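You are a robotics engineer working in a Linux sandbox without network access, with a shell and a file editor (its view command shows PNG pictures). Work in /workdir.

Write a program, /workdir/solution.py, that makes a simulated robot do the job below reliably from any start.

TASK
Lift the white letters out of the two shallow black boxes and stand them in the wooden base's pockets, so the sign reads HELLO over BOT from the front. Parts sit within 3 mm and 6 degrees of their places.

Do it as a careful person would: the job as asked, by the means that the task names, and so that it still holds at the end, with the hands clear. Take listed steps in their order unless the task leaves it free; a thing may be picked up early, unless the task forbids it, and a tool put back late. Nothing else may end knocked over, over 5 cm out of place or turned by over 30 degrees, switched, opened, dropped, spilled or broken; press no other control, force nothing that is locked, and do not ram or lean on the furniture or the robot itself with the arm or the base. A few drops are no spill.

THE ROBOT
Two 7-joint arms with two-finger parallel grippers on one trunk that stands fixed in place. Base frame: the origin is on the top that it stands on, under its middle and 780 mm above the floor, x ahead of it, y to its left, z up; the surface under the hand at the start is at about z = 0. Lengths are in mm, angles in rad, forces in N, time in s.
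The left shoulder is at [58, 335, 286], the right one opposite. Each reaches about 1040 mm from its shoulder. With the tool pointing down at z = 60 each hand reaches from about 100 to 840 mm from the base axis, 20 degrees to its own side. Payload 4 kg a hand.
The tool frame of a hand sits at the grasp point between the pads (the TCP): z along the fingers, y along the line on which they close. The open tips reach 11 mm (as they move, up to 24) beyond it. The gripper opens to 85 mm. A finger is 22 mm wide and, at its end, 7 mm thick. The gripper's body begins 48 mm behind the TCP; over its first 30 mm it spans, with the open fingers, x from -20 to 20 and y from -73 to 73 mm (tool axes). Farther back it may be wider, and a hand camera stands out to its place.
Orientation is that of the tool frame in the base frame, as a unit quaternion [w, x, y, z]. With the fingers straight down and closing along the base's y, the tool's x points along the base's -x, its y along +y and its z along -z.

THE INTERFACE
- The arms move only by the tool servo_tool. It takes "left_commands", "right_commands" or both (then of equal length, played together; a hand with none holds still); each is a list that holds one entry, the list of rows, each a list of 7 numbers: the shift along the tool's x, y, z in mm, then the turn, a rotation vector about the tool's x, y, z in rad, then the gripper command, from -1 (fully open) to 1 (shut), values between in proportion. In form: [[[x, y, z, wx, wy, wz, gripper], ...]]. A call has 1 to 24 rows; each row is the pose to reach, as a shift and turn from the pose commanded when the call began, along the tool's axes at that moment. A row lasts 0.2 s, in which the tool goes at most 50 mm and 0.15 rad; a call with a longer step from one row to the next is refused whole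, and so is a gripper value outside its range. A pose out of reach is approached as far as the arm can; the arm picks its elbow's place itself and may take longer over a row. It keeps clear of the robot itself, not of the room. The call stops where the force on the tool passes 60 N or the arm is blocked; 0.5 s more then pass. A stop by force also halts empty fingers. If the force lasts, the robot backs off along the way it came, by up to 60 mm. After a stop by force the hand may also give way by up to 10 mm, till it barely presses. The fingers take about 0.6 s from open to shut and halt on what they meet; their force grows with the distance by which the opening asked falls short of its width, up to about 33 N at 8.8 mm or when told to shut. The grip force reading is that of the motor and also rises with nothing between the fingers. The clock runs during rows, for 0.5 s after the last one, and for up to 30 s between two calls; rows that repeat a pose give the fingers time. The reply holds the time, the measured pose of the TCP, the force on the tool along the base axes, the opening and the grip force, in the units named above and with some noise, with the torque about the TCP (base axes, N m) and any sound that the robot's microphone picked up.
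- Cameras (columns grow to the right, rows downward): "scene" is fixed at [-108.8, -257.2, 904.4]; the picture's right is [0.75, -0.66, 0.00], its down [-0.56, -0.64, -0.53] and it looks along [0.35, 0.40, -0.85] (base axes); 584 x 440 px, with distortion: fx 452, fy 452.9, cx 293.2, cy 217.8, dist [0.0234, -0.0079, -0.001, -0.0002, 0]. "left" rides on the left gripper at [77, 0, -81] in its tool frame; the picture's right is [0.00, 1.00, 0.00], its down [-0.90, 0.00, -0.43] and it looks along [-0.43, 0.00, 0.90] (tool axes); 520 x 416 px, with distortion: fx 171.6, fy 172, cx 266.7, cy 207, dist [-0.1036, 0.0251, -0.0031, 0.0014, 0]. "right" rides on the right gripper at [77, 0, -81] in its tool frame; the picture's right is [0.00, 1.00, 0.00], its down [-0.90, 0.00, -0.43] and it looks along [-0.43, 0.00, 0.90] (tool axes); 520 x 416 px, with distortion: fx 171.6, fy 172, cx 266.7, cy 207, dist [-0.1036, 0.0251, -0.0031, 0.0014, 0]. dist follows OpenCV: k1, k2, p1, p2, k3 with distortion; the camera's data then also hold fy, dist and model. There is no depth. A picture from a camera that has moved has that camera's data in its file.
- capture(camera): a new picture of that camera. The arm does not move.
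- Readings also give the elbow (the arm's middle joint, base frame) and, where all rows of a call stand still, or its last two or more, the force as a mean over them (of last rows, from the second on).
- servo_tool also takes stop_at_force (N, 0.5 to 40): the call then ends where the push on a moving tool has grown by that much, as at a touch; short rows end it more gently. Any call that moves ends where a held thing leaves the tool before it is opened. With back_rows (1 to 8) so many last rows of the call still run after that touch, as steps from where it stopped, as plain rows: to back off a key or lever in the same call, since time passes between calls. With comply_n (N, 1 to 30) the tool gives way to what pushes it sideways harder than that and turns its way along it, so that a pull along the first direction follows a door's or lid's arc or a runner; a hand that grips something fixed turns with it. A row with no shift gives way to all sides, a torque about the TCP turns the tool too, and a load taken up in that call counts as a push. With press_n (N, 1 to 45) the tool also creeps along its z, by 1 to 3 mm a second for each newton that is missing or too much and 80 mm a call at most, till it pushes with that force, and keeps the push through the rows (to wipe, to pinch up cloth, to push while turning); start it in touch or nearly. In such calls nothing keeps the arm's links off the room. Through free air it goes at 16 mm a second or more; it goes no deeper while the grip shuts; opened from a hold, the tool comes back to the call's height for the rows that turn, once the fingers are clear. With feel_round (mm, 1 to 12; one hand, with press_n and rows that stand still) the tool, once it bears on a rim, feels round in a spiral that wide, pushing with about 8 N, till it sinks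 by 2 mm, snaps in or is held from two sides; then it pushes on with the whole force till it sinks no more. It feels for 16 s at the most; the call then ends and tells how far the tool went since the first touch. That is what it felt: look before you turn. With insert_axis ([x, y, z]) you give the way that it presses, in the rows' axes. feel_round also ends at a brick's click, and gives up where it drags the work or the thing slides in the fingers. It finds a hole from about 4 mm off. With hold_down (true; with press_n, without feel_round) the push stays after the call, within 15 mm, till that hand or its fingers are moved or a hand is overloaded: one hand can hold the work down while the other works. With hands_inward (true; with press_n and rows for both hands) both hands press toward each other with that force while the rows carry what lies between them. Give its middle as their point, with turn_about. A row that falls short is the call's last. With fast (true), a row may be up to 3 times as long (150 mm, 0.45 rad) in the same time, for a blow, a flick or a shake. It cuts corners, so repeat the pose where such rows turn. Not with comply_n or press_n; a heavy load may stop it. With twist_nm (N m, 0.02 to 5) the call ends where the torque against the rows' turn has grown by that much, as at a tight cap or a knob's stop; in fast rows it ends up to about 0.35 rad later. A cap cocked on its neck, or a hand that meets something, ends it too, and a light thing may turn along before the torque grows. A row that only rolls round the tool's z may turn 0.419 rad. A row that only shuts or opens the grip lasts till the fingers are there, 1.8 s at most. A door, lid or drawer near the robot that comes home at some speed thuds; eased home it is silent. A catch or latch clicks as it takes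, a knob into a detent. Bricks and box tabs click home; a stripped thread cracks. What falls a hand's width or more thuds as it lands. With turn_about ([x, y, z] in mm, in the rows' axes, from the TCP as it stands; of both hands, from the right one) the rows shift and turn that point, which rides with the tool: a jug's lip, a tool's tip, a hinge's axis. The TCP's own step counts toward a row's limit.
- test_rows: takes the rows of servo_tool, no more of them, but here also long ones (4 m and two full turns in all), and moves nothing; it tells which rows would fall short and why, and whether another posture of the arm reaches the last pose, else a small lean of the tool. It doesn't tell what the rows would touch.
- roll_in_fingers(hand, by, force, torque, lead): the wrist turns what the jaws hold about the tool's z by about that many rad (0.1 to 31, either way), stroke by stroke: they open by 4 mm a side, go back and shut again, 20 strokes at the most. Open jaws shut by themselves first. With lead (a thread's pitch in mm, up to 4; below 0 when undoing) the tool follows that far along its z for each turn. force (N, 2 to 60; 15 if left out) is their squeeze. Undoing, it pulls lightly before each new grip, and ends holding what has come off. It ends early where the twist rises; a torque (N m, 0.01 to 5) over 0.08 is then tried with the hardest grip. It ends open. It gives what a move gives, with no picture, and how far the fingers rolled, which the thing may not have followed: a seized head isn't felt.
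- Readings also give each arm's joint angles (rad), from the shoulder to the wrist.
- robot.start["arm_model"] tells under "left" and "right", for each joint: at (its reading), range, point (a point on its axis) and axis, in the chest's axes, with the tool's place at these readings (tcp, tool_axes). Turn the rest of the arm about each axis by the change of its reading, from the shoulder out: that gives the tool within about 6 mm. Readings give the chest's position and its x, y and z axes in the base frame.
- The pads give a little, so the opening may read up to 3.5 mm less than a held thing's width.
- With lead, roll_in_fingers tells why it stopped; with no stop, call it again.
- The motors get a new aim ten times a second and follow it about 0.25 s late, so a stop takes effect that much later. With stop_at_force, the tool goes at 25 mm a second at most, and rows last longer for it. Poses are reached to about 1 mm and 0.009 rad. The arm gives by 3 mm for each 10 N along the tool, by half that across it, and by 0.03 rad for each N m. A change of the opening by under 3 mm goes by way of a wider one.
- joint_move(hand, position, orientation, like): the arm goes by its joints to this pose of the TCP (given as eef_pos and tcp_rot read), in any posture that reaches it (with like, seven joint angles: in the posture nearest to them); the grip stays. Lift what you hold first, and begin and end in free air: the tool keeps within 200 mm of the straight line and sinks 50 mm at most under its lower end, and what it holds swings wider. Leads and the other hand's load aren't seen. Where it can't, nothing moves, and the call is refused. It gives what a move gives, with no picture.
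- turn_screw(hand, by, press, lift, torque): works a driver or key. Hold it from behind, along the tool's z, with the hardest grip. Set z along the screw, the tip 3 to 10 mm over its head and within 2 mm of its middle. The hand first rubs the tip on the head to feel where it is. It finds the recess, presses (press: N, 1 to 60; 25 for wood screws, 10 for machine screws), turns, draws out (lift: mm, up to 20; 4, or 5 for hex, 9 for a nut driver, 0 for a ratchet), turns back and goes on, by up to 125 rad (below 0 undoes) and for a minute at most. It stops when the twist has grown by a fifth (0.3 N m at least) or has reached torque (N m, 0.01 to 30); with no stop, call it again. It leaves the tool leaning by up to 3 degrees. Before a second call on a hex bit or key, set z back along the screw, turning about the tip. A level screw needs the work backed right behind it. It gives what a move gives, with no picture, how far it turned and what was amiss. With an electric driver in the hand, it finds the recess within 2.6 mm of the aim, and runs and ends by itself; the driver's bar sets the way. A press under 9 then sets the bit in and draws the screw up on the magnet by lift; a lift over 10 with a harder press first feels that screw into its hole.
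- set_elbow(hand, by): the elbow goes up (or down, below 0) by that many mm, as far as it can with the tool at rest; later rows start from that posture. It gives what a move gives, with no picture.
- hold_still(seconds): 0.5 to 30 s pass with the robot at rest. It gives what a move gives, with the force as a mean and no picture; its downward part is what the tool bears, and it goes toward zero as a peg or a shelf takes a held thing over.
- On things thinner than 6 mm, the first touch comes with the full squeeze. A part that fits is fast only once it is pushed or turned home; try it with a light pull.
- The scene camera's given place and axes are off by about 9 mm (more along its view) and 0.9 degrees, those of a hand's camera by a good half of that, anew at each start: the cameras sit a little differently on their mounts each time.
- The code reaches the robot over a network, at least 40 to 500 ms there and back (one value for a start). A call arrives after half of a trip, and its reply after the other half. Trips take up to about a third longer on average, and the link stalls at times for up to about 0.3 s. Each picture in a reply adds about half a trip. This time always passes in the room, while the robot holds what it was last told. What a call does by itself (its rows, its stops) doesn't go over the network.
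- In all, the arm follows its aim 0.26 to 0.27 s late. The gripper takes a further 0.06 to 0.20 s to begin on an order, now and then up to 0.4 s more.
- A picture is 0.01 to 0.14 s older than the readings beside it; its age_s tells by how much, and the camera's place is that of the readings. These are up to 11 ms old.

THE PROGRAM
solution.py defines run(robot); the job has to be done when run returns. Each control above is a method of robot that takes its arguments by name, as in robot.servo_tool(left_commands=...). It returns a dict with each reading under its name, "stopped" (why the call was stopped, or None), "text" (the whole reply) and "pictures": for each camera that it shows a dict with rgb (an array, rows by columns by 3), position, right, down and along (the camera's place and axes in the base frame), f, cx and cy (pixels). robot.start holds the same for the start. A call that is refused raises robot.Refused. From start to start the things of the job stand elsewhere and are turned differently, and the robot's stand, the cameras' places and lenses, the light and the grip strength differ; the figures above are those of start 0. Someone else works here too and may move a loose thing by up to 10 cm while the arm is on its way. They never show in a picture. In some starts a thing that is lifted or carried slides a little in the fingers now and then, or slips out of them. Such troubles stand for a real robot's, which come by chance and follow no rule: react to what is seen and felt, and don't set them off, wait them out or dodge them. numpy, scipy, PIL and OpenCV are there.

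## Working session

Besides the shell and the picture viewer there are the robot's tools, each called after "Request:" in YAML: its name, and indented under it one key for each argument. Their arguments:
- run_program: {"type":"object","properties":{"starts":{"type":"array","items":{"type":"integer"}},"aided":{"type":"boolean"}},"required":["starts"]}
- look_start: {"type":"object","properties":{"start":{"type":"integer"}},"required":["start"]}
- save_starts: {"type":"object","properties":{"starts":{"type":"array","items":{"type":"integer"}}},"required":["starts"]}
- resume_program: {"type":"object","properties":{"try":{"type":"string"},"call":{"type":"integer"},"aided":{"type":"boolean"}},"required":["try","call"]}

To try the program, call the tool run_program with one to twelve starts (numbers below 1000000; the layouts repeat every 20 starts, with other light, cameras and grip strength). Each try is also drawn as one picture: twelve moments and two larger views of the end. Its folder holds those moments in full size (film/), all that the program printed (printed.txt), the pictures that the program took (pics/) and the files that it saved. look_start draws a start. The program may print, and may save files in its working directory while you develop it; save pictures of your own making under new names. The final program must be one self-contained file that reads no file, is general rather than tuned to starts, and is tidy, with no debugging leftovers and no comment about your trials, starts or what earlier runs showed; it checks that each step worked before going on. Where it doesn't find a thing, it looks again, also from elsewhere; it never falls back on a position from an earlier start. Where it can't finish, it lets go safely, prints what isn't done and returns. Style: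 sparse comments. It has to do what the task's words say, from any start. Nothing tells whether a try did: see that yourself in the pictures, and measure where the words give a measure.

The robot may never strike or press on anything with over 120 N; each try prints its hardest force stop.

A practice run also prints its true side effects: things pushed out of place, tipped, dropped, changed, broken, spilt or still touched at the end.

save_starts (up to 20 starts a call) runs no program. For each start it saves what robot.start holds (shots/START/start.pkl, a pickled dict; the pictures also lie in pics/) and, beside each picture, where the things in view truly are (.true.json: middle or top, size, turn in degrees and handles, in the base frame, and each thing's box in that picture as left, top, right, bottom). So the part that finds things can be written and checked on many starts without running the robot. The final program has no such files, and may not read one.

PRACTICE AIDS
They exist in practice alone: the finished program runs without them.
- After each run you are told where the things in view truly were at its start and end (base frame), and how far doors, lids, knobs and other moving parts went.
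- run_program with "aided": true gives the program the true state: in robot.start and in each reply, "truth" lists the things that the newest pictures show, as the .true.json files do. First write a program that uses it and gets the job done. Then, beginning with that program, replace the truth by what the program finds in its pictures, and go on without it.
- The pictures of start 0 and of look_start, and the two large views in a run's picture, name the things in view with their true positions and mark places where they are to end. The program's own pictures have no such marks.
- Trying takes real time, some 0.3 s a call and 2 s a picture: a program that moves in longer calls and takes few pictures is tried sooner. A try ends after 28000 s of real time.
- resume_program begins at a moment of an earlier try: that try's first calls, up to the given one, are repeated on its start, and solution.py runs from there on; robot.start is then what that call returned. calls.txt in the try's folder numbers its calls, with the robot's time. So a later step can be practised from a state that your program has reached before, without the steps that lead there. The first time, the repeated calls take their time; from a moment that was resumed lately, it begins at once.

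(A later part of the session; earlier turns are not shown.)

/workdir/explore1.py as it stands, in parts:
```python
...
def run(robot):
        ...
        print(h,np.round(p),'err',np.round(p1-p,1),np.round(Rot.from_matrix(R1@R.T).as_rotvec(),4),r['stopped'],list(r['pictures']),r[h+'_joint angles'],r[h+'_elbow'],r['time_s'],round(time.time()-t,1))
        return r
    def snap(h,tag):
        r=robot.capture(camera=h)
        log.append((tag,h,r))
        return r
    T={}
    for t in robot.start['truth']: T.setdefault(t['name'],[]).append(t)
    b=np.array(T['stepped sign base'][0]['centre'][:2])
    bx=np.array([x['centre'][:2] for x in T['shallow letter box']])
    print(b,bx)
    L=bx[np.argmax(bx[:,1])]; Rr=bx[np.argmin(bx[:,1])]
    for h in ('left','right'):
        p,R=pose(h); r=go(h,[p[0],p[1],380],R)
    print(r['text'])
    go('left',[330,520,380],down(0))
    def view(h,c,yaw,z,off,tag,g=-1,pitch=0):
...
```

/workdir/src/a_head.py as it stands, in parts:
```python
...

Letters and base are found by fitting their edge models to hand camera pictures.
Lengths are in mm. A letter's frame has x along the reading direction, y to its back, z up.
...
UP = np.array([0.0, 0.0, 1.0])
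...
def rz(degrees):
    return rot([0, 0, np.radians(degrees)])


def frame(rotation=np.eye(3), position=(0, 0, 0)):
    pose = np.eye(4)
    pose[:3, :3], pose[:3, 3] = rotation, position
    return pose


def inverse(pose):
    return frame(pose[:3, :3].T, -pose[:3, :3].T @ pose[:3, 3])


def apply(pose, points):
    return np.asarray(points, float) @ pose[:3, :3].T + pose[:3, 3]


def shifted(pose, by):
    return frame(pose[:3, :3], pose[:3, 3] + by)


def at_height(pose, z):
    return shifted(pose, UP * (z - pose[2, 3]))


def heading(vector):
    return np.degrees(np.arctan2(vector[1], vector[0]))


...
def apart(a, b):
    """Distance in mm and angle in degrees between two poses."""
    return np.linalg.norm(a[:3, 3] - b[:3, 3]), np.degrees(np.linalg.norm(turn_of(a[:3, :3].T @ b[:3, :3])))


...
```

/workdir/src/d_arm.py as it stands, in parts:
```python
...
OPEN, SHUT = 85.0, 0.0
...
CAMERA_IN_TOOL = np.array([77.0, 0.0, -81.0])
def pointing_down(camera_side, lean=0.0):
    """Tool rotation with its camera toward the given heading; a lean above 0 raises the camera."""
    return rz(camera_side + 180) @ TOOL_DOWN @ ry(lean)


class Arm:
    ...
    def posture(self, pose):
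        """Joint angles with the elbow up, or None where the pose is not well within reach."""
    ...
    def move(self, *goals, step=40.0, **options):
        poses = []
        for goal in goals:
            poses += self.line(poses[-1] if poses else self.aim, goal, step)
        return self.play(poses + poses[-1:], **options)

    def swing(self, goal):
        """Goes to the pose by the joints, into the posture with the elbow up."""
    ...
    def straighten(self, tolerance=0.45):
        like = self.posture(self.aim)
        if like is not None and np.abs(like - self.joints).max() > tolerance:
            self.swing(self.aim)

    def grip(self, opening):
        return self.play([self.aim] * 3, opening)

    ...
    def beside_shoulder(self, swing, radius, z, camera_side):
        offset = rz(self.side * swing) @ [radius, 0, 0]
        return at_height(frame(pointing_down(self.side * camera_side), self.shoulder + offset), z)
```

```bash
cd /workdir; cat > dev_aided.py <<'E'
import pickle
np.set_printoptions(precision=2,suppress=True,linewidth=200)
WIDTH=dict(H=56,E=50,L=47,O=61,B=55,T=56)
GRIPS=dict(H=(-17,17),E=(-6,-13,4),L=(-14,),O=(0,),B=(-2,-14,10),T=(0,-12,12))
SLOTS=[(k,-137+68.5*i,40.5,78) for i,k in enumerate('HELLO')]+[(k,-68.5+68.5*i,-42.7,23.5) for i,k in enumerate('BOT')]
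def hand_points(w):
    tip=11+np.sqrt(57.15**2-(37.6-(OPEN-w)/2)**2)-43
    outline=[(w/2,tip,11),(w/2+7.5,tip,11),(w/2+8,tip-18,11),(w/2+14,tip-30,13),(w/2+31,tip-50,14),(71,-76,20),(45,-100,30)]
    pts=[]
    for a,b in zip(outline,outline[1:]):
        for t in np.linspace(0,1,4):
            y,z,x=np.array(a)*(1-t)+np.array(b)*t
            pts+=[(x*i,y*j,z) for i in(-1,-.5,0,.5,1) for j in(-1,1)]
    pts+=[(x,y,-48) for x in(-20,20) for y in (-40,-20,0,20,40)]
    pts+=[(r*np.cos(a),r*np.sin(a),z) for r,z in((40,-78),(42,-110),(50,-145),(50,-200)) for a in np.arange(12)*np.pi/6]
    pts+=[CAMERA_IN_TOOL+np.array(c)*22 for c in itertools.product((-1,0,1),repeat=3)]
    return np.array(pts)
def clearance(P,cols):
    best=99.
    for pose,hx,hy,top in cols:
        q=apply(inverse(pose),P); d=np.c_[np.abs(q[:,0])-hx,np.abs(q[:,1])-hy,P[:,2]-top]
        best=min(best,(np.linalg.norm(np.maximum(d,0),axis=1)+np.minimum(d.max(1),0)).min())
    return best
def columns(k,pose):
    if k=='L': return [(pose@frame(position=(-14.4,0,0)),9,17,pose[2,3]+30),(pose,23.5,17,pose[2,3]-16)]
    return [(pose,WIDTH[k]/2,17,pose[2,3]+30)]
def run(robot):
    LOG=[]; last={'t':robot.start['truth']}
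    arms={h:Arm(robot,h) for h in('left','right')}
    def snap(a,tag,**kw):
        r=robot.capture(camera=a.name); last['t']=r['truth']
        LOG.append(dict(tag=tag,hand=a.name,pic=r['pictures'][a.name],truth=r['truth'],pose=a.pose,width=a.width,**kw))
    def letters():
        return [(t['name'][-1].upper(),frame(rz(t['yaw']),t['centre']),t['tilt']) for t in last['t'] if t['size'][1]==34]
    def rep(a,tag): print(tag,a.name,a.pose[:3,3],'err',a.pose[:3,3]-a.aim[:3,3],a.joints,a.posture(a.aim) is not None and round(np.abs(a.posture(a.aim)-a.joints).max(),2),a.width,a.force,a.stopped)
    def park(a):
        if a.parked: return
        a.move(at_height(a.aim,max(a.aim[2,3],230)),a.beside_shoulder(0,200,320,0),a.beside_shoulder(55,180,340,10),a.beside_shoulder(100,200,340,100),opening=OPEN); a.parked=True; rep(a,'park')
    def use(a):
        for b in arms.values():
            if b is not a: park(b)
        if a.parked:
            a.move(a.beside_shoulder(55,180,340,10),a.beside_shoulder(0,200,320,0)); a.parked=False; rep(a,'unpark')
    try:
        for a in arms.values(): a.move(at_height(a.aim,380))
        for a in arms.values():
            ok=a.swing(frame(pointing_down(0),[260,a.side*230,340])); rep(a,'high %s'%ok); snap(a,'high')
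        b=[t for t in last['t'] if t['name']=='stepped sign base'][0]; base=frame(rz(b['yaw']),[b['centre'][0],b['centre'][1]-.9,0])
        def look(a,target,side,dist,z,lean,tag):
            R=pointing_down(side,lean); cam=np.array([*target[:2],z])+rz(side)@[dist,0,0]
            P=frame(R,cam-R@CAMERA_IN_TOOL)
            if a.posture(P) is None: print('no view',tag,side); return
            a.move(P); rep(a,tag); snap(a,tag); a.straighten()
        for a in (arms['right'],arms['left']):
            use(a)
            c=np.mean([p[:3,3] for k,p,_ in letters() if (p[1,3]-base[1,3])*a.side>0],0)
            az=heading(c-a.shoulder)
            for d in (80,0,-80): look(a,c,az+a.side*d,110,262,-10,'box')
            for side in (0,-90,-150): look(a,base[:3,3],a.side*side,50,262,0,'base')
        todo=letters(); placed=[]; depth=5.
        slots=list(range(8))
        while slots:
            row=[s for s in slots if s<5] or slots
            cands=[]
            for s in row:
                kind,sx,sy,sz=SLOTS[s]; goal=base@frame(position=(sx,sy,sz-depth+30))
                for i,(k,pose,_) in enumerate(todo):
                    if k!=kind: continue
                    for a in arms.values():
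                        for flip,(gi,gx),lean,half in itertools.product((0,180),enumerate(GRIPS[k]),range(-24,41,4),(0,180) if k in 'HOT' else (0,)):
                            G=frame(pointing_down(flip,lean),(gx,0,26 if s<5 else 29))
                            pick,put=pose@G,goal@frame(rz(half))@G
                            cost=abs(lean)*(1 if lean>0 else 1.5)+2*gi+(12 if a.side*(pose[1,3]-base[1,3])<0 else 0)+(8 if a.parked else 0)+.02*abs(put[1,3]-pick[1,3])
                            cands.append((cost,s,i,a,pick,put,lean,gx))
            cands.sort(key=lambda c:c[0]); best=None
            fixed=[(base@frame(position=(0,41,0)),180,36,78),(base,180,77,24)]+[c for k,p in placed for c in columns(k,p)]
            for cost,s,i,a,pick,put,lean,gx in cands:
                if best and cost>best[0]: break
                qs=[a.posture(P) for P in (pick,at_height(pick,208),put,at_height(put,208))]
                if any(q is None for q in qs): continue
                cols=fixed+[c for j,(k,p,_) in enumerate(todo) if j!=i for c in columns(k,p)]
                c1=clearance(apply(pick,hand_points(48)),cols); c2=clearance(apply(put,hand_points(41)),cols)
                q=apply(inverse(base),np.r_[apply(pick,hand_points(48)),apply(put,hand_points(48))]); c3=(138+.36*q[:,2]-q[:,1]).min()
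                cost+=3*max(0,10-c1)+max(0,10-c2)+max(0,25-c3)+8*max(0,max(abs(q[6]) for q in qs)-1.6)+(500 if min(c1,c2,c3)<.5 else 0)
                if not best or cost<best[0]: best=(cost,s,i,a,pick,put,lean,gx,c1,c2,c3)
            cost,s,i,a,pick,put,lean,gx,*cl=best; k,pose,_=todo[i]
            print('== slot',s,k,a.name,'lean',lean,'gx',gx,'cost',round(cost),np.array(cl))
            use(a)
            a.move(at_height(a.aim,208),at_height(pick,208),opening=48); rep(a,'above'); a.straighten()
            a.move(at_height(pick,135)); snap(a,'hover',kind=k,letter=pose)
            now=min((l for l in letters() if l[0]==k),key=lambda l:apart(l[1],pose)[0])
            if apart(now[1],pose)[0]>2: print('moved',now[1][:3,3]-pose[:3,3]); todo[i]=now; continue
            ok=a.move(pick,stop_at_force=6); rep(a,'down'); snap(a,'around',kind=k,letter=pose)
            now=min((l for l in letters() if l[0]==k),key=lambda l:apart(l[1],pose)[0])
            if apart(now[1],pose)[0]>2: print('moved late',now[1][:3,3]-pose[:3,3]); todo[i]=now; a.move(at_height(pick,208)); continue
            a.grip(SHUT); rep(a,'shut'); snap(a,'shut',kind=k)
            ok=a.move(at_height(pick,208),step=30); rep(a,'lift')
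            if ok: ok=a.move(at_height(put,208),step=30); rep(a,'carry')
            if ok: a.straighten(); ok=a.move(shifted(put,UP*20),step=30)
            snap(a,'held',kind=k)
            now=min((l for l in letters() if l[0]==k),key=lambda l:apart(l[1],a.pose)[0])
            exp=a.pose@inverse(pick)@pose
            print('held',now[1][:3,3]-exp[:3,3],now[2],a.width)
            slots.remove(s); todo.pop(i)
            if not ok or a.width<25:
                print('LOST',[t for t in last['t'] if t['size'][1]==34]); a.move(at_height(a.aim,220),opening=OPEN); snap(a,'lost'); continue
            d=now[1][:3,3]-exp[:3,3]
            if np.linalg.norm(d)>1.5: put=shifted(put,-d)
            a.move(shifted(put,-UP*5),stop_at_force=6,step=10); rep(a,'seat'); print('   z vs plan',a.pose[2,3]-put[2,3])
            snap(a,'seat',kind=k)
            a.grip(41); rep(a,'open'); a.move(shifted(a.aim,UP*45),step=15); rep(a,'up'); snap(a,'placed',kind=k)
            now=min((l for l in letters() if l[0]==k),key=lambda l:apart(l[1],put)[0])
            print('placed',k,apply(inverse(base),now[1][:3,3]),heading(now[1][:3,0]),now[2]); placed.append(now[:2])
        for a in arms.values():
            if not a.parked:
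                a.move(at_height(a.aim,230),opening=OPEN)
                for side in (-90,-150): look(a,base[:3,3],a.side*side,100,290,0,'end')
            park(a)
    finally:
        pickle.dump(LOG,open('log.pkl','wb'))
E
cat src/a_head.py src/d_arm.py dev_aided.py > solution.py
```

```text
(no output)
```

Request:
run_program:
  starts: [7]
  aided: true

```text
start 7: the program ran to its end; ended at 379 s after 196 calls; force stops 0; side effects: none; picture: runs/005_start7/film.png
truly, at the start (base frame, mm): letter h middle [369.0, -230.0, 66.0], turned 9.0 degrees; letter e middle [244.0, 507.0, 66.0], turned 114.0 degrees; letter l middle [284.0, -162.0, 66.0], turned -78.0 degrees; letter l middle [354.0, 462.0, 66.0], turned 25.0 degrees; letter o middle [279.0, 428.0, 66.0], turned -63.0 degrees; letter b middle [305.0, -245.0, 66.0], turned -75.0 degrees; letter o middle [363.0, -142.0, 66.0], turned 12.0 degrees; letter t middle [318.0, 540.0, 66.0], turned -69.0 degrees; shallow letter box middle [334.0, -194.0, 33.0], turned -76.0 degrees; letter r middle [641.0, -154.0, 72.0], turned -101.0 degrees; letter a middle [640.0, -214.0, 72.0], turned -11.0 degrees; capital letter s middle [692.0, -168.0, 72.0], turned -105.0 degrees; letter w middle [659.0, -284.0, 72.0], turned -101.0 degrees; sign leaflet middle [550.0, 335.0, 133.0], turned -90.0 degrees; letter m middle [561.0, 62.0, 30.0], turned -98.0 degrees; stepped sign base middle [315.0, 130.0, 39.0], turned -90.0 degrees
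truly, at the end (base frame, mm): letter h middle [356.0, 268.0, 104.0], turned 89.0 degrees; letter e middle [355.0, 198.0, 100.0], turned -90.0 degrees; letter l middle [356.0, 61.0, 100.0], turned -89.0 degrees; letter l middle [356.0, 129.0, 100.0], turned -90.0 degrees; letter o middle [356.0, -9.0, 100.0], turned -90.0 degrees; letter b middle [272.0, 197.0, 46.0], turned -90.0 degrees; letter o middle [272.0, 128.0, 46.0], turned 90.0 degrees; letter t middle [273.0, 61.0, 46.0], turned 90.0 degrees; shallow letter box middle [299.0, 484.0, 33.0], turned -66.0 degrees
-0.11  1.17  0.08  1.27  0.33] 0.11 34.2 [-0.2 -0.7  0.3] None
held [ 0.11 -1.7  -1.1 ] 0 34.2
seat right [271.9 200.5  76.1] err [-0.29 -0.8   2.5 ] [ 1.14  0.85 -0.09  1.34  0.08  0.96  0.33] 0.09 34.2 [ 0.2 -0.6  3.4] None
   z vs plan -2.5001240369630153
open right [272.  200.7  73.9] err [-0.19 -0.6   0.3 ] [ 1.14  0.85 -0.09  1.34  0.08  0.96  0.33] 0.09 41.1 [ 0.4 -0.1 -0.4] None
up right [272.8 199.4 118.2] err [ 0.61 -1.9  -0.4 ] [ 1.14  0.79 -0.09  1.3   0.08  1.05  0.33] 0.09 41.1 [ 0.1  0.2 -0.1] None
placed B [-67.9 -43.   46. ] -90.0 0
== slot 7 T left lean 0 gx 0 cost 20 [ 99.     7.42 122.96]
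park right [  25.5 -526.8  341. ] err [0.23 0.16 1.  ] [-0.22 -0.62  0.76  1.99  0.41  1.62 -0.84] 1.53 84.8 [ 1.  -0.7 -0.6] None
unpark left [258.5 330.3 318.6] err [-1.5  0.3 -1.4] [ 0.2  -0.27  0.14  2.04  0.04  1.37 -0.07] 0.2 85.4 [0.7 0.1 0.3] None
above left [316.5 540.5 206.1] err [-1.5  0.5 -1.9] [-0.22  0.19  0.56  2.03 -0.12  0.95 -1.1 ] 0.56 48.5 [-0.1 -0.5 -0.6] None
down left [318.  540.3  96.2] err [0.  0.3 1.2] [-0.67  0.41  0.02  2.18 -0.01  0.56 -1.24] 0.02 48.5 [0.7 0.3 0.5] None
shut left [318.  540.3  96.2] err [0.  0.3 1.2] [-0.67  0.41  0.02  2.18 -0.01  0.56 -1.24] 0.02 34.0 [ 0.3 -0.5 -0.3] None
lift left [318.9 540.5 208.8] err [0.9 0.5 0.8] [-0.65  0.18  0.04  2.   -0.01  0.96 -1.25] 0.04 34.0 [-0.3 -0.3 -1.2] None
carry left [271.8  61.  208.1] err [-0.5  0.4  0.1] [ 0.19  0.33 -0.9   1.96  0.3   1.    0.34] 0.9 34.0 [-0.4 -0.2 -0.9] None
held [-0.24 -0.04 -1.3 ] 0 34.0
seat left [272.6  61.   76.4] err [0. 0. 0.] [ 0.87  0.47 -0.04  2.16  0.04  0.51  0.63] 0.04 34.0 [-0.5 -0.7  1.8] stopped in row 5 (left hand): the force on the tool changed by as much as was asked; the commanded pose now lies on the row's line, as far along as the tool got
   z vs plan -1.0999999999999943
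open left [272.6  60.9  76.3] err [ 0.  -0.1 -0.1] [ 0.87  0.47 -0.04  2.16  0.04  0.51  0.63] 0.04 40.7 [ 0.3  0.2 -0.3] None
up left [272.5  61.9 120.9] err [-0.1  0.9 -0.5] [ 0.85  0.37 -0.06  2.12  0.04  0.66  0.64] 0.06 40.7 [0.5 0.8 0.8] None
placed T [ 68.1 -42.   46. ] 90.0 0
end left [315.1 106.  207.7] err [ 0.1 -0.1 -1.3] [ 0.69  0.2  -0.03  1.99  0.01  0.96  0.85] 0.03 85.0 [0.8 0.1 0.1] None
end left [295.  116.8 209.3] err [-0.08 -0.8   0.3 ] [ 0.56  0.15 -0.2   2.05  0.04  0.94  1.84] 0.2 85.0 [ 0.3 -0.5  0.1] None
park left [ 25.2 525.5 338.6] err [-0.07 -1.46 -1.4 ] [-0.64 -0.44  0.67  2.    0.26  1.5  -0.5 ] 1.1 85.0 [1.2 0.2 0.1] None
```

```bash
cd /workdir; grep -E "^(==|held|seat|   z|placed|moved|no view|LOST|shut)" runs/005_start7/printed.txt | sed -E 's/\] \[[-0-9. ]+\] [0-9.]+ /] /' | cut -c1-150; grep -E "^(box|base|park|high|above|carry)" runs/005_start7/printed.txt | cut -c1-125 | head -24
```

```text
== slot 1 E left lean 0 gx -6 cost 6 [22.11 28.02 99.07]
shut left [247.2 502.5  90.7] err [ 0.76  0.98 -1.3 ] 34.0 [-0.1 -0.6  0.7] None
held [0.64 1.36 1.31] 0 34.0
seat left [355.2 203.  125. ] err [0. 0. 0.] 34.0 [ 1.1 -0.3  1.4] stopped in row 5 (left hand): the force on the tool changed by as much as was asked
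   z vs plan -2.6915654612038225
placed E [-68.9  40.  100. ] -90.0 0
== slot 2 L left lean 0 gx -14 cost 6 [17.85 19.14 67.03]
shut left [340.9 456.8  90.6] err [-0.41  0.72 -1.4 ] 33.9 [0.1 0.2 0.1] None
held [0.54 0.03 2.44] 1 33.9
seat left [355.7 143.1 124.4] err [0. 0. 0.] 33.9 [-0.5  0.   0.6] stopped in row 5 (left hand): the force on the tool changed by as much as was asked
   z vs plan -2.160500229068248
placed L [  0.1  41.  100. ] -90.0 0
== slot 4 O left lean 0 gx 0 cost 9 [48.67 28.02 99.07]
shut left [278.4 427.5  92.7] err [-0.6 -0.5  0.7] 33.9 [-0.5  0.2 -0.5] None
held [ 0.06 -0.04 -0.6 ] 0 33.9
seat left [355.7  -9.1 126.5] err [0. 0. 0.] 33.9 [0.  0.4 0.2] stopped in row 5 (left hand): the force on the tool changed by as much as was asked; t
   z vs plan -2.5
placed O [138.1  41.  100. ] -90.0 0
== slot 3 L right lean 0 gx -14 cost 12 [13.02 28.02 99.07]
shut right [ 284.9 -147.9   93. ] err [3.81 0.41 1.  ] 34.6 [ 0.8 -1.2  2.2] None
held [-0.33 -0.14 -1.08] 1 34.6
seat right [358.4  74.8 135. ] err [0. 0. 0.] 34.6 [-0.5 -1.   1.4] stopped in row 5 (right hand): the force on the tool changed by as much as was ask
   z vs plan 6.0
placed L [ 68.1  41.  100. ] -89.0 0
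== slot 0 H right lean 0 gx -17 cost 10 [17.38 15.4  53.93]
shut right [ 352.7 -231.8   90.4] err [ 0.49  0.86 -1.6 ] 34.0 [-0.2 -0.2 -0.2] None
held [-0.15  0.47  2.05] 0 34.0
seat right [356.  248.6 132. ] err [0. 0. 0.] 34.0 [-0.6  0.5  0.9] stopped in row 5 (right hand): the force on the tool changed by as much as was ask
   z vs plan 5.047986299917383
placed H [-138.9   41.   104. ] 89.0 8
== slot 6 O right lean 0 gx 0 cost 8 [41.17  7.5  44.03]
shut right [ 363.5 -142.2   92.9] err [ 0.5 -0.2 -2.1] 33.9 [ 0.3 -0.3 -0.1] None
held [-0.22 -0.36  1.9 ] 0 33.9
seat right [272.2 129.   72.8] err [0. 0. 0.] 33.9 [0.6 0.3 0.7] stopped in row 5 (right hand): the force on the tool changed by as much as was asked;
   z vs plan -2.800580169409457
placed O [  1.1 -43.   46. ] 90.0 0
== slot 5 B right lean 0 gx -2 cost 12 [ 99.     7.27 136.1 ]
shut right [ 305.9 -241.3   96.1] err [1.42 1.77 1.1 ] 34.2 [ 0.4  0.1 -0.5] None
held [ 0.11 -1.7  -1.1 ] 0 34.2
seat right [271.9 200.5  76.1] err [-0.29 -0.8   2.5 ] 34.2 [ 0.2 -0.6  3.4] None
   z vs plan -2.5001240369630153
placed B [-67.9 -43.   46. ] -90.0 0
== slot 7 T left lean 0 gx 0 cost 20 [ 99.     7.42 122.96]
shut left [318.  540.3  96.2] err [0.  0.3 1.2] 34.0 [ 0.3 -0.5 -0.3] None
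held [-0.24 -0.04 -1.3 ] 0 34.0
seat left [272.6  61.   76.4] err [0. 0. 0.] 34.0 [-0.5 -0.7  1.8] stopped in row 5 (left hand): the force on the tool changed by as much as was asked
   z vs plan -1.0999999999999943
placed T [ 68.1 -42.   46. ] 90.0 0
high True left [259.9 230.3 340.1] err [-0.1  0.3  0.1] [ 0.44 -0.21 -0.02  1.93 -0.    1.42 -0.45] 0.03 85.0 [-0.8 -0.2 -0.3
high True right [ 260.3 -229.9  340.3] err [0.3 0.1 0.3] [ 0.45 -0.21 -0.01  1.93  0.    1.42 -0.45] 0.02 85.3 [-0.8 -0.4  0.
park left [ 24.3 525.9 341. ] err [-0.97 -1.06  1.  ] [-0.43 -0.52  0.73  1.99  0.33  1.55 -0.66] 1.32 85.0 [ 0.7  0.  -0.7] 
box right [ 344.1 -211.4  195.1] err [ 1.87 -0.51 -0.5 ] [ 0.3   0.19  0.08  2.06 -0.21  0.97 -1.02] 0.08 85.3 [ 1.  -0.4 -1.
box right [ 348.5 -185.6  195.5] err [ 0.27  0.15 -0.1 ] [ 0.33  0.31 -0.17  1.9   0.05  1.11 -0.05] 0.17 85.3 [-0.5  0.4  0.
box right [ 323.2 -174.8  196.1] err [-1.31  0.68  0.5 ] [ 0.32  0.22 -0.45  2.05  0.3   0.99  0.92] 0.45 85.3 [-0.8 -0.5  0.
base right [287.9 128.3 181.1] err [-0.1 -0.8  0.1] [ 1.05  0.59 -0.09  1.46  0.06  1.09 -1.15] 0.09 85.3 [-0.3 -0.6  0.3] No
base right [315.  101.8 181.9] err [ 0.  -0.3  0.9] [ 0.75  0.62 -0.48  1.49  0.31  1.11  0.28] 0.48 85.3 [ 0.4 -0.6 -0.2] No
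base right [338.3 115.6 180.8] err [-0.08  0.   -0.2 ] [ 0.83  0.64 -0.31  1.41  0.21  1.12  1.44] 0.31 85.3 [-0.2  0.4 -0.4]
park right [  27.2 -526.1  340.4] err [1.93 0.86 0.4 ] [-0.46 -0.5   0.72  1.99  0.32  1.54 -0.65] 1.29 85.3 [ 0.4 -0.9 -0.2]
box left [291.8 502.6 197. ] err [ 0.86 -0.17  1.4 ] [-0.21  0.17  0.7   2.13 -0.3   0.99 -0.89] 0.7 85.0 [-1.  -0.1 -0.5] No
box left [315.3 494.6 196.4] err [-0.34 -0.56  0.8 ] [-0.73  0.27 -0.19  1.96  0.05  1.09 -0.06] 0.19 85.0 [-1.  -0.2 -0.4] N
box left [311.7 470.1 196. ] err [-0.73  0.59  0.4 ] [-0.71  0.18 -0.43  2.1   0.28  0.98  0.94] 0.43 85.0 [ 0.2  1.  -0.2] N
base left [289.6 130.6 178.5] err [ 1.6  1.5 -2.5] [ 0.5   0.18 -0.24  2.13  0.07  0.83 -0.78] 0.24 85.0 [0.3 0.7 0. ] None
base left [314.9 156.3 181.2] err [-0.1  0.2  0.2] [ 0.19  0.21 -0.47  2.11  0.13  0.84  0.83] 0.47 85.0 [ 0.3 -0.1 -0.4] Non
base left [339.  143.5 181.1] err [0.62 0.9  0.1 ] [ 0.42  0.24 -0.2   2.04  0.06  0.86  1.97] 0.2 85.0 [ 0.7 -0.2 -0.3] None
above left [246.3 503.4 208.3] err [-0.14  1.88  0.3 ] [-0.32 -0.01  0.45  2.22 -0.    0.93 -1.22] 0.44 48.4 [ 0.2 -0.5  0.5]
carry left [355.3 202.5 209.6] err [-0.2 -1.1  1.6] [ 0.34  0.16 -0.07  2.03  0.01  0.95  1.15] 0.07 34.0 [ 0.3 -0.1 -0.8] No
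above left [341.4 458.  207.1] err [ 0.09  1.92 -0.9 ] [-0.08  0.13  0.4   2.08 -0.07  0.94  0.07] 0.4 48.2 [ 0.3 -0.2 -0.4] 
carry left [355.7 142.9 208. ] err [ 0.2 -0.2  0. ] [ 0.45  0.22 -0.14  1.96  0.03  0.96  0.97] 0.14 33.9 [0.6 0.  0. ] None
above left [280.7 426.8 209.2] err [ 1.7 -1.2  1.2] [-0.11 -0.04  0.29  2.24  0.01  0.93  1.5 ] 0.31 47.6 [-0.3  0.   0. ] No
carry left [355.2  -8.8 206.6] err [-0.3 -0.9 -1.4] [ 0.68  0.44 -0.25  1.64  0.12  1.07  0.61] 0.25 33.9 [-0.6 -0.2  0.3] No
park left [ 24.2 527.6 337.9] err [-1.07  0.64 -2.1 ] [-0.55 -0.46  0.7   2.    0.29  1.51 -0.56] 1.19 85.4 [-1.  -0.6 -0.8] 
above right [ 283.8 -147.8  210.3] err [2.71 0.51 2.3 ] [ 0.65  0.08 -0.04  2.12  0.01  0.94  1.09] 0.04 47.8 [-0.2  0.1 -0.1
```

View /workdir/runs/005_start7/film.png

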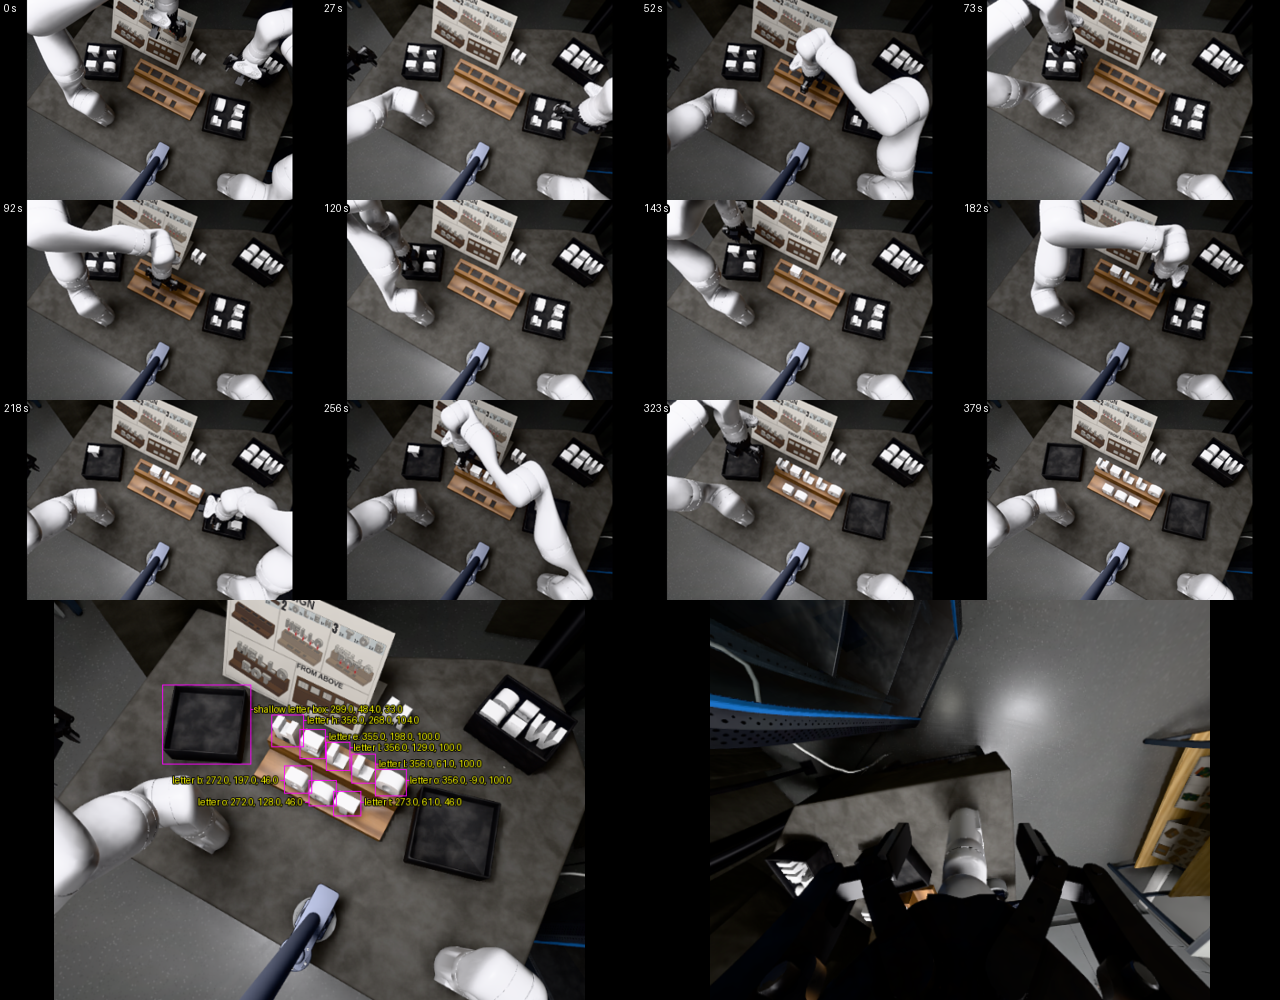

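```bash
cd /workdir && ls -la . src runs v && cat src/a_head.py src/d_arm.py
```

```text
.:
total 112
drwxr-xr-x  9 agent agent  4096 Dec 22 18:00 .
drwxr-xr-x 22 root  root   4096 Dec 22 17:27 ..
-rw-r--r--  1 agent agent   309 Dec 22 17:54 D10.pkl
-rw-r--r--  1 agent agent   214 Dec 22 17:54 D17.pkl
drwxr-xr-x  2 agent agent  4096 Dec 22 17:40 __pycache__
-rw-r--r--  1 agent agent  4825 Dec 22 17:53 calbase.py
-rw-r--r--  1 agent agent   812 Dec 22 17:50 cam.py
-rw-r--r--  1 agent agent  7986 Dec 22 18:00 dev_aided.py
-rw-r--r--  1 agent agent  2537 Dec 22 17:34 explore1.py
-rw-r--r--  1 agent agent  3827 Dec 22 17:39 explore2.py
-rw-r--r--  1 agent agent  1603 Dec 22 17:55 faces.py
-rw-r--r--  1 agent agent  1781 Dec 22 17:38 kin.py
-rw-r--r--  1 agent agent   690 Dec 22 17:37 mont.py
drwxr-xr-x  2 agent agent  4096 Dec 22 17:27 pics
drwxr-xr-x  6 agent agent  4096 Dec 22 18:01 runs
drwxr-xr-x 22 agent agent  4096 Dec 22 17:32 shots
-rw-r--r--  1 agent agent 16558 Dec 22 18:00 solution.py
drwxr-xr-x  2 agent agent  4096 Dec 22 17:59 src
drwxr-xr-x  3 agent agent  4096 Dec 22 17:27 start0
-rw-r--r--  1 agent agent   905 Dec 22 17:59 t.py
-rw-r--r--  1 agent agent   924 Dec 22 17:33 tt.py
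drwxr-xr-x  2 agent agent  4096 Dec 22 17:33 v

runs:
total 24
drwxr-xr-x 6 agent agent 4096 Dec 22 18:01 .
drwxr-xr-x 9 agent agent 4096 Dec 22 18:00 ..
drwxr-xr-x 3 agent agent 4096 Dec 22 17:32 002_start1
drwxr-xr-x 4 agent agent 4096 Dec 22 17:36 003_start17
drwxr-xr-x 4 agent agent 4096 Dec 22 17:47 004_start10
drwxr-xr-x 4 agent agent 4096 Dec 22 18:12 005_start7

src:
total 20
drwxr-xr-x 2 agent agent 4096 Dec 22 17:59 .
drwxr-xr-x 9 agent agent 4096 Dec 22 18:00 ..
-rw-r--r-- 1 agent agent 1666 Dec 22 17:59 a_head.py
-rw-r--r-- 1 agent agent 6906 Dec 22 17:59 d_arm.py

v:
total 12024
drwxr-xr-x 2 agent agent    4096 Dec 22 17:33 .
drwxr-xr-x 9 agent agent    4096 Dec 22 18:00 ..
-rw-r--r-- 1 agent agent 3614996 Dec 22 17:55 a.png
-rw-r--r-- 1 agent agent 1801138 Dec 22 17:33 b.png
-rw-r--r-- 1 agent agent 2059099 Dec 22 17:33 sc0.png
-rw-r--r-- 1 agent agent 2044031 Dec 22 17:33 sc12.png
-rw-r--r-- 1 agent agent  688441 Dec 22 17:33 sc18.png
-rw-r--r-- 1 agent agent 2083293 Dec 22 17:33 sc6.png
"""Stands the white letters in the wooden base's pockets: HELLO over BOT.

Letters and base are found by fitting their edge models to hand camera pictures.
Lengths are in mm. A letter's frame has x along the reading direction, y to its back, z up.
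"""
import itertools

import cv2
import numpy as np
from scipy.optimize import linear_sum_assignment
from scipy.spatial.transform import Rotation

UP = np.array([0.0, 0.0, 1.0])


def rot(vector):
    return cv2.Rodrigues(np.asarray(vector, float))[0]


def turn_of(matrix):
    return Rotation.from_matrix(matrix).as_rotvec()


def rx(degrees):
    return rot([np.radians(degrees), 0, 0])


def ry(degrees):
    return rot([0, np.radians(degrees), 0])


def rz(degrees):
    return rot([0, 0, np.radians(degrees)])


def frame(rotation=np.eye(3), position=(0, 0, 0)):
    pose = np.eye(4)
    pose[:3, :3], pose[:3, 3] = rotation, position
    return pose


def inverse(pose):
    return frame(pose[:3, :3].T, -pose[:3, :3].T @ pose[:3, 3])


def apply(pose, points):
    return np.asarray(points, float) @ pose[:3, :3].T + pose[:3, 3]


def shifted(pose, by):
    return frame(pose[:3, :3], pose[:3, 3] + by)


def at_height(pose, z):
    return shifted(pose, UP * (z - pose[2, 3]))


def heading(vector):
    return np.degrees(np.arctan2(vector[1], vector[0]))


def unit(vectors):
    return vectors / (np.linalg.norm(vectors, axis=-1, keepdims=True) + 1e-12)


def apart(a, b):
    """Distance in mm and angle in degrees between two poses."""
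    return np.linalg.norm(a[:3, 3] - b[:3, 3]), np.degrees(np.linalg.norm(turn_of(a[:3, :3].T @ b[:3, :3])))


class Trouble(Exception):
    """A step did not work."""


# ---------------------------------------------------------------- arms

OPEN, SHUT = 85.0, 0.0
TOOL_DOWN = np.diag([-1.0, 1.0, -1.0])
CAMERA_IN_TOOL = np.array([77.0, 0.0, -81.0])


def pointing_down(camera_side, lean=0.0):
    """Tool rotation with its camera toward the given heading; a lean above 0 raises the camera."""
    return rz(camera_side + 180) @ TOOL_DOWN @ ry(lean)


class Arm:
    def __init__(self, robot, name):
        self.robot, self.name = robot, name
        self.side = 1 if name == "left" else -1
        self.mount = np.zeros(6)
        self.opening = OPEN
        self.parked = False
        self._read_model(robot.start)
        self._note(robot.start)
        self.aim = self.pose

    def _read_model(self, start):
        model = start["arm_model"][self.name]
        chest = frame(np.array(start["chest axes"]).T, start["chest position"])
        pose, points, axes = chest, [], []
        for point, axis, at in zip(np.array(model["point"]), unit(np.array(model["axis"])), model["at"]):
            points.append(apply(pose, point))
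            axes.append(pose[:3, :3] @ axis)
            back = rot(-at * axis)
            pose = pose @ frame(back, point - back @ point)
        upright = pose @ frame(np.array(model["tool_axes"]).T, model["tcp"])
        self.shoulder = np.array([*points[0][:2], points[1][2]])
        self.lengths = np.diff([points[1][2], points[3][2], points[5][2], upright[2, 3]])
        self.signs = np.sign(np.array(axes)[:, 1] + np.array(axes)[:, 2])
        self.upright = upright[:3, :3]
        self.limits = np.array(model["range"])

    def _note(self, reply):
        w, x, y, z = reply[self.name + "_tcp_rot"]
        self.pose = frame(Rotation.from_quat([x, y, z, w]).as_matrix(), reply[self.name + "_eef_pos"])
        self.joints = np.array(reply[self.name + "_joint angles"])
        self.width = reply[self.name + "_gripper_width"]
        self.force = np.array(reply[self.name + "_contact_force"])
        self.stopped = reply["stopped"]

    def posture(self, pose):
        """Joint angles with the elbow up, or None where the pose is not well within reach."""
        upper, fore, hand = self.lengths
        wrist = pose[:3, 3] - hand * pose[:3, 2] - self.shoulder
        cosine = (wrist @ wrist - upper ** 2 - fore ** 2) / (2 * upper * fore)
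        if not np.cos(self.limits[3, 1] - 0.045) < cosine < np.cos(0.4):
            return None
        elbow = np.arccos(cosine)
        swing = np.arctan2(wrist[1], wrist[0])
        lift = np.arctan2(np.hypot(*wrist[:2]), wrist[2]) - np.arctan2(fore * np.sin(elbow), upper + fore * cosine)
        m = (rot(UP * swing) @ rot([0, lift + elbow, 0])).T @ pose[:3, :3] @ self.upright.T
        joints = self.signs * [swing, lift, 0, elbow, np.arctan2(m[1, 2], m[0, 2]),
                               np.arccos(np.clip(m[2, 2], -1, 1)), np.arctan2(m[2, 1], -m[2, 0])]
        free = np.all(np.abs(joints[[0, 1, 4, 5, 6]]) < self.limits[[0, 1, 4, 5, 6], 1] - 0.12)
        return joints if free and joints[5] > 0.25 and abs(joints[4]) < 1.5 else None

    def play(self, poses, opening=None, **options):
        """Runs through the poses, one a row. False where the call was stopped."""
        if opening is not None:
            self.opening = opening
        grip = float(np.clip(1 - 2 * self.opening / OPEN, -1, 1))
        for first in range(0, len(poses), 20):
            part = poses[first:first + 20]
            steps = [inverse(self.aim) @ pose for pose in part]
            rows = [[*map(float, step[:3, 3]), *map(float, turn_of(step[:3, :3])), grip] for step in steps]
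            self._note(self.robot.servo_tool(**{self.name + "_commands": [rows]}, **options))
            distance, angle = apart(self.pose, part[-1])
            if self.stopped or distance > 8 or angle > 3:
                self.aim = self.pose
                return False
            self.aim = part[-1]
        return True

    def line(self, start, goal, step=40.0):
        """Poses along a straight line; the tool turns the way that keeps the last joint within its range."""
        yaws = [self._unwound_yaw(pose) for pose in (start, goal)]
        leans = [rz(-yaw) @ pose[:3, :3] for yaw, pose in zip(yaws, (start, goal))]
        lean = turn_of(leans[0].T @ leans[1])
        shift = goal[:3, 3] - start[:3, 3]
        turn = np.radians(abs(yaws[1] - yaws[0])) + np.linalg.norm(lean)
        count = max(1, int(np.ceil(1.25 * max(np.linalg.norm(shift) / step, turn / 0.14))))
        speed = np.minimum(1, np.minimum(np.arange(count) + 0.5, np.arange(count)[::-1] + 0.5) / (0.18 * count))
        return [frame(rz(yaws[0] + t * (yaws[1] - yaws[0])) @ leans[0] @ rot(t * lean), start[:3, 3] + t * shift)
                for t in np.cumsum(speed) / speed.sum()]

    def _unwound_yaw(self, pose):
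        yaw = heading(pose[:3, 1])
        if pose is self.aim:
            joints = self.joints * self.signs
            near = np.degrees(joints[0] + joints[2] + joints[4] * np.cos(joints[1] + joints[3]) - joints[6]) - 90
        else:
            joints = self.posture(pose)
            if joints is None:
                near = heading(pose[:3, 3] - self.shoulder) - 90
            else:
                joints = joints * self.signs
                near = np.degrees(joints[0] + joints[4] * np.cos(joints[1] + joints[3]) - joints[6]) - 90
        return near + (yaw - near + 180) % 360 - 180

    def move(self, *goals, step=40.0, **options):
        poses = []
        for goal in goals:
            poses += self.line(poses[-1] if poses else self.aim, goal, step)
        return self.play(poses + poses[-1:], **options)

    def swing(self, goal):
        """Goes to the pose by the joints, into the posture with the elbow up."""
        like = self.posture(goal)
        if like is None:
            return False
        x, y, z, w = Rotation.from_matrix(goal[:3, :3]).as_quat()
        try:
            self._note(self.robot.joint_move(hand=self.name, position=goal[:3, 3].tolist(),
                                             orientation=[float(v) for v in (w, x, y, z)], like=like.tolist()))
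        except self.robot.Refused:
            return False
        arrived = not self.stopped and apart(self.pose, goal)[0] < 4
        self.aim = goal if arrived else self.pose
        return arrived

    def straighten(self, tolerance=0.45):
        like = self.posture(self.aim)
        if like is not None and np.abs(like - self.joints).max() > tolerance:
            self.swing(self.aim)

    def grip(self, opening):
        return self.play([self.aim] * 3, opening)

    def picture(self):
        return self.robot.capture(camera=self.name)["pictures"][self.name]

    def beside_shoulder(self, swing, radius, z, camera_side):
        offset = rz(self.side * swing) @ [radius, 0, 0]
        return at_height(frame(pointing_down(self.side * camera_side), self.shoulder + offset), z)
```

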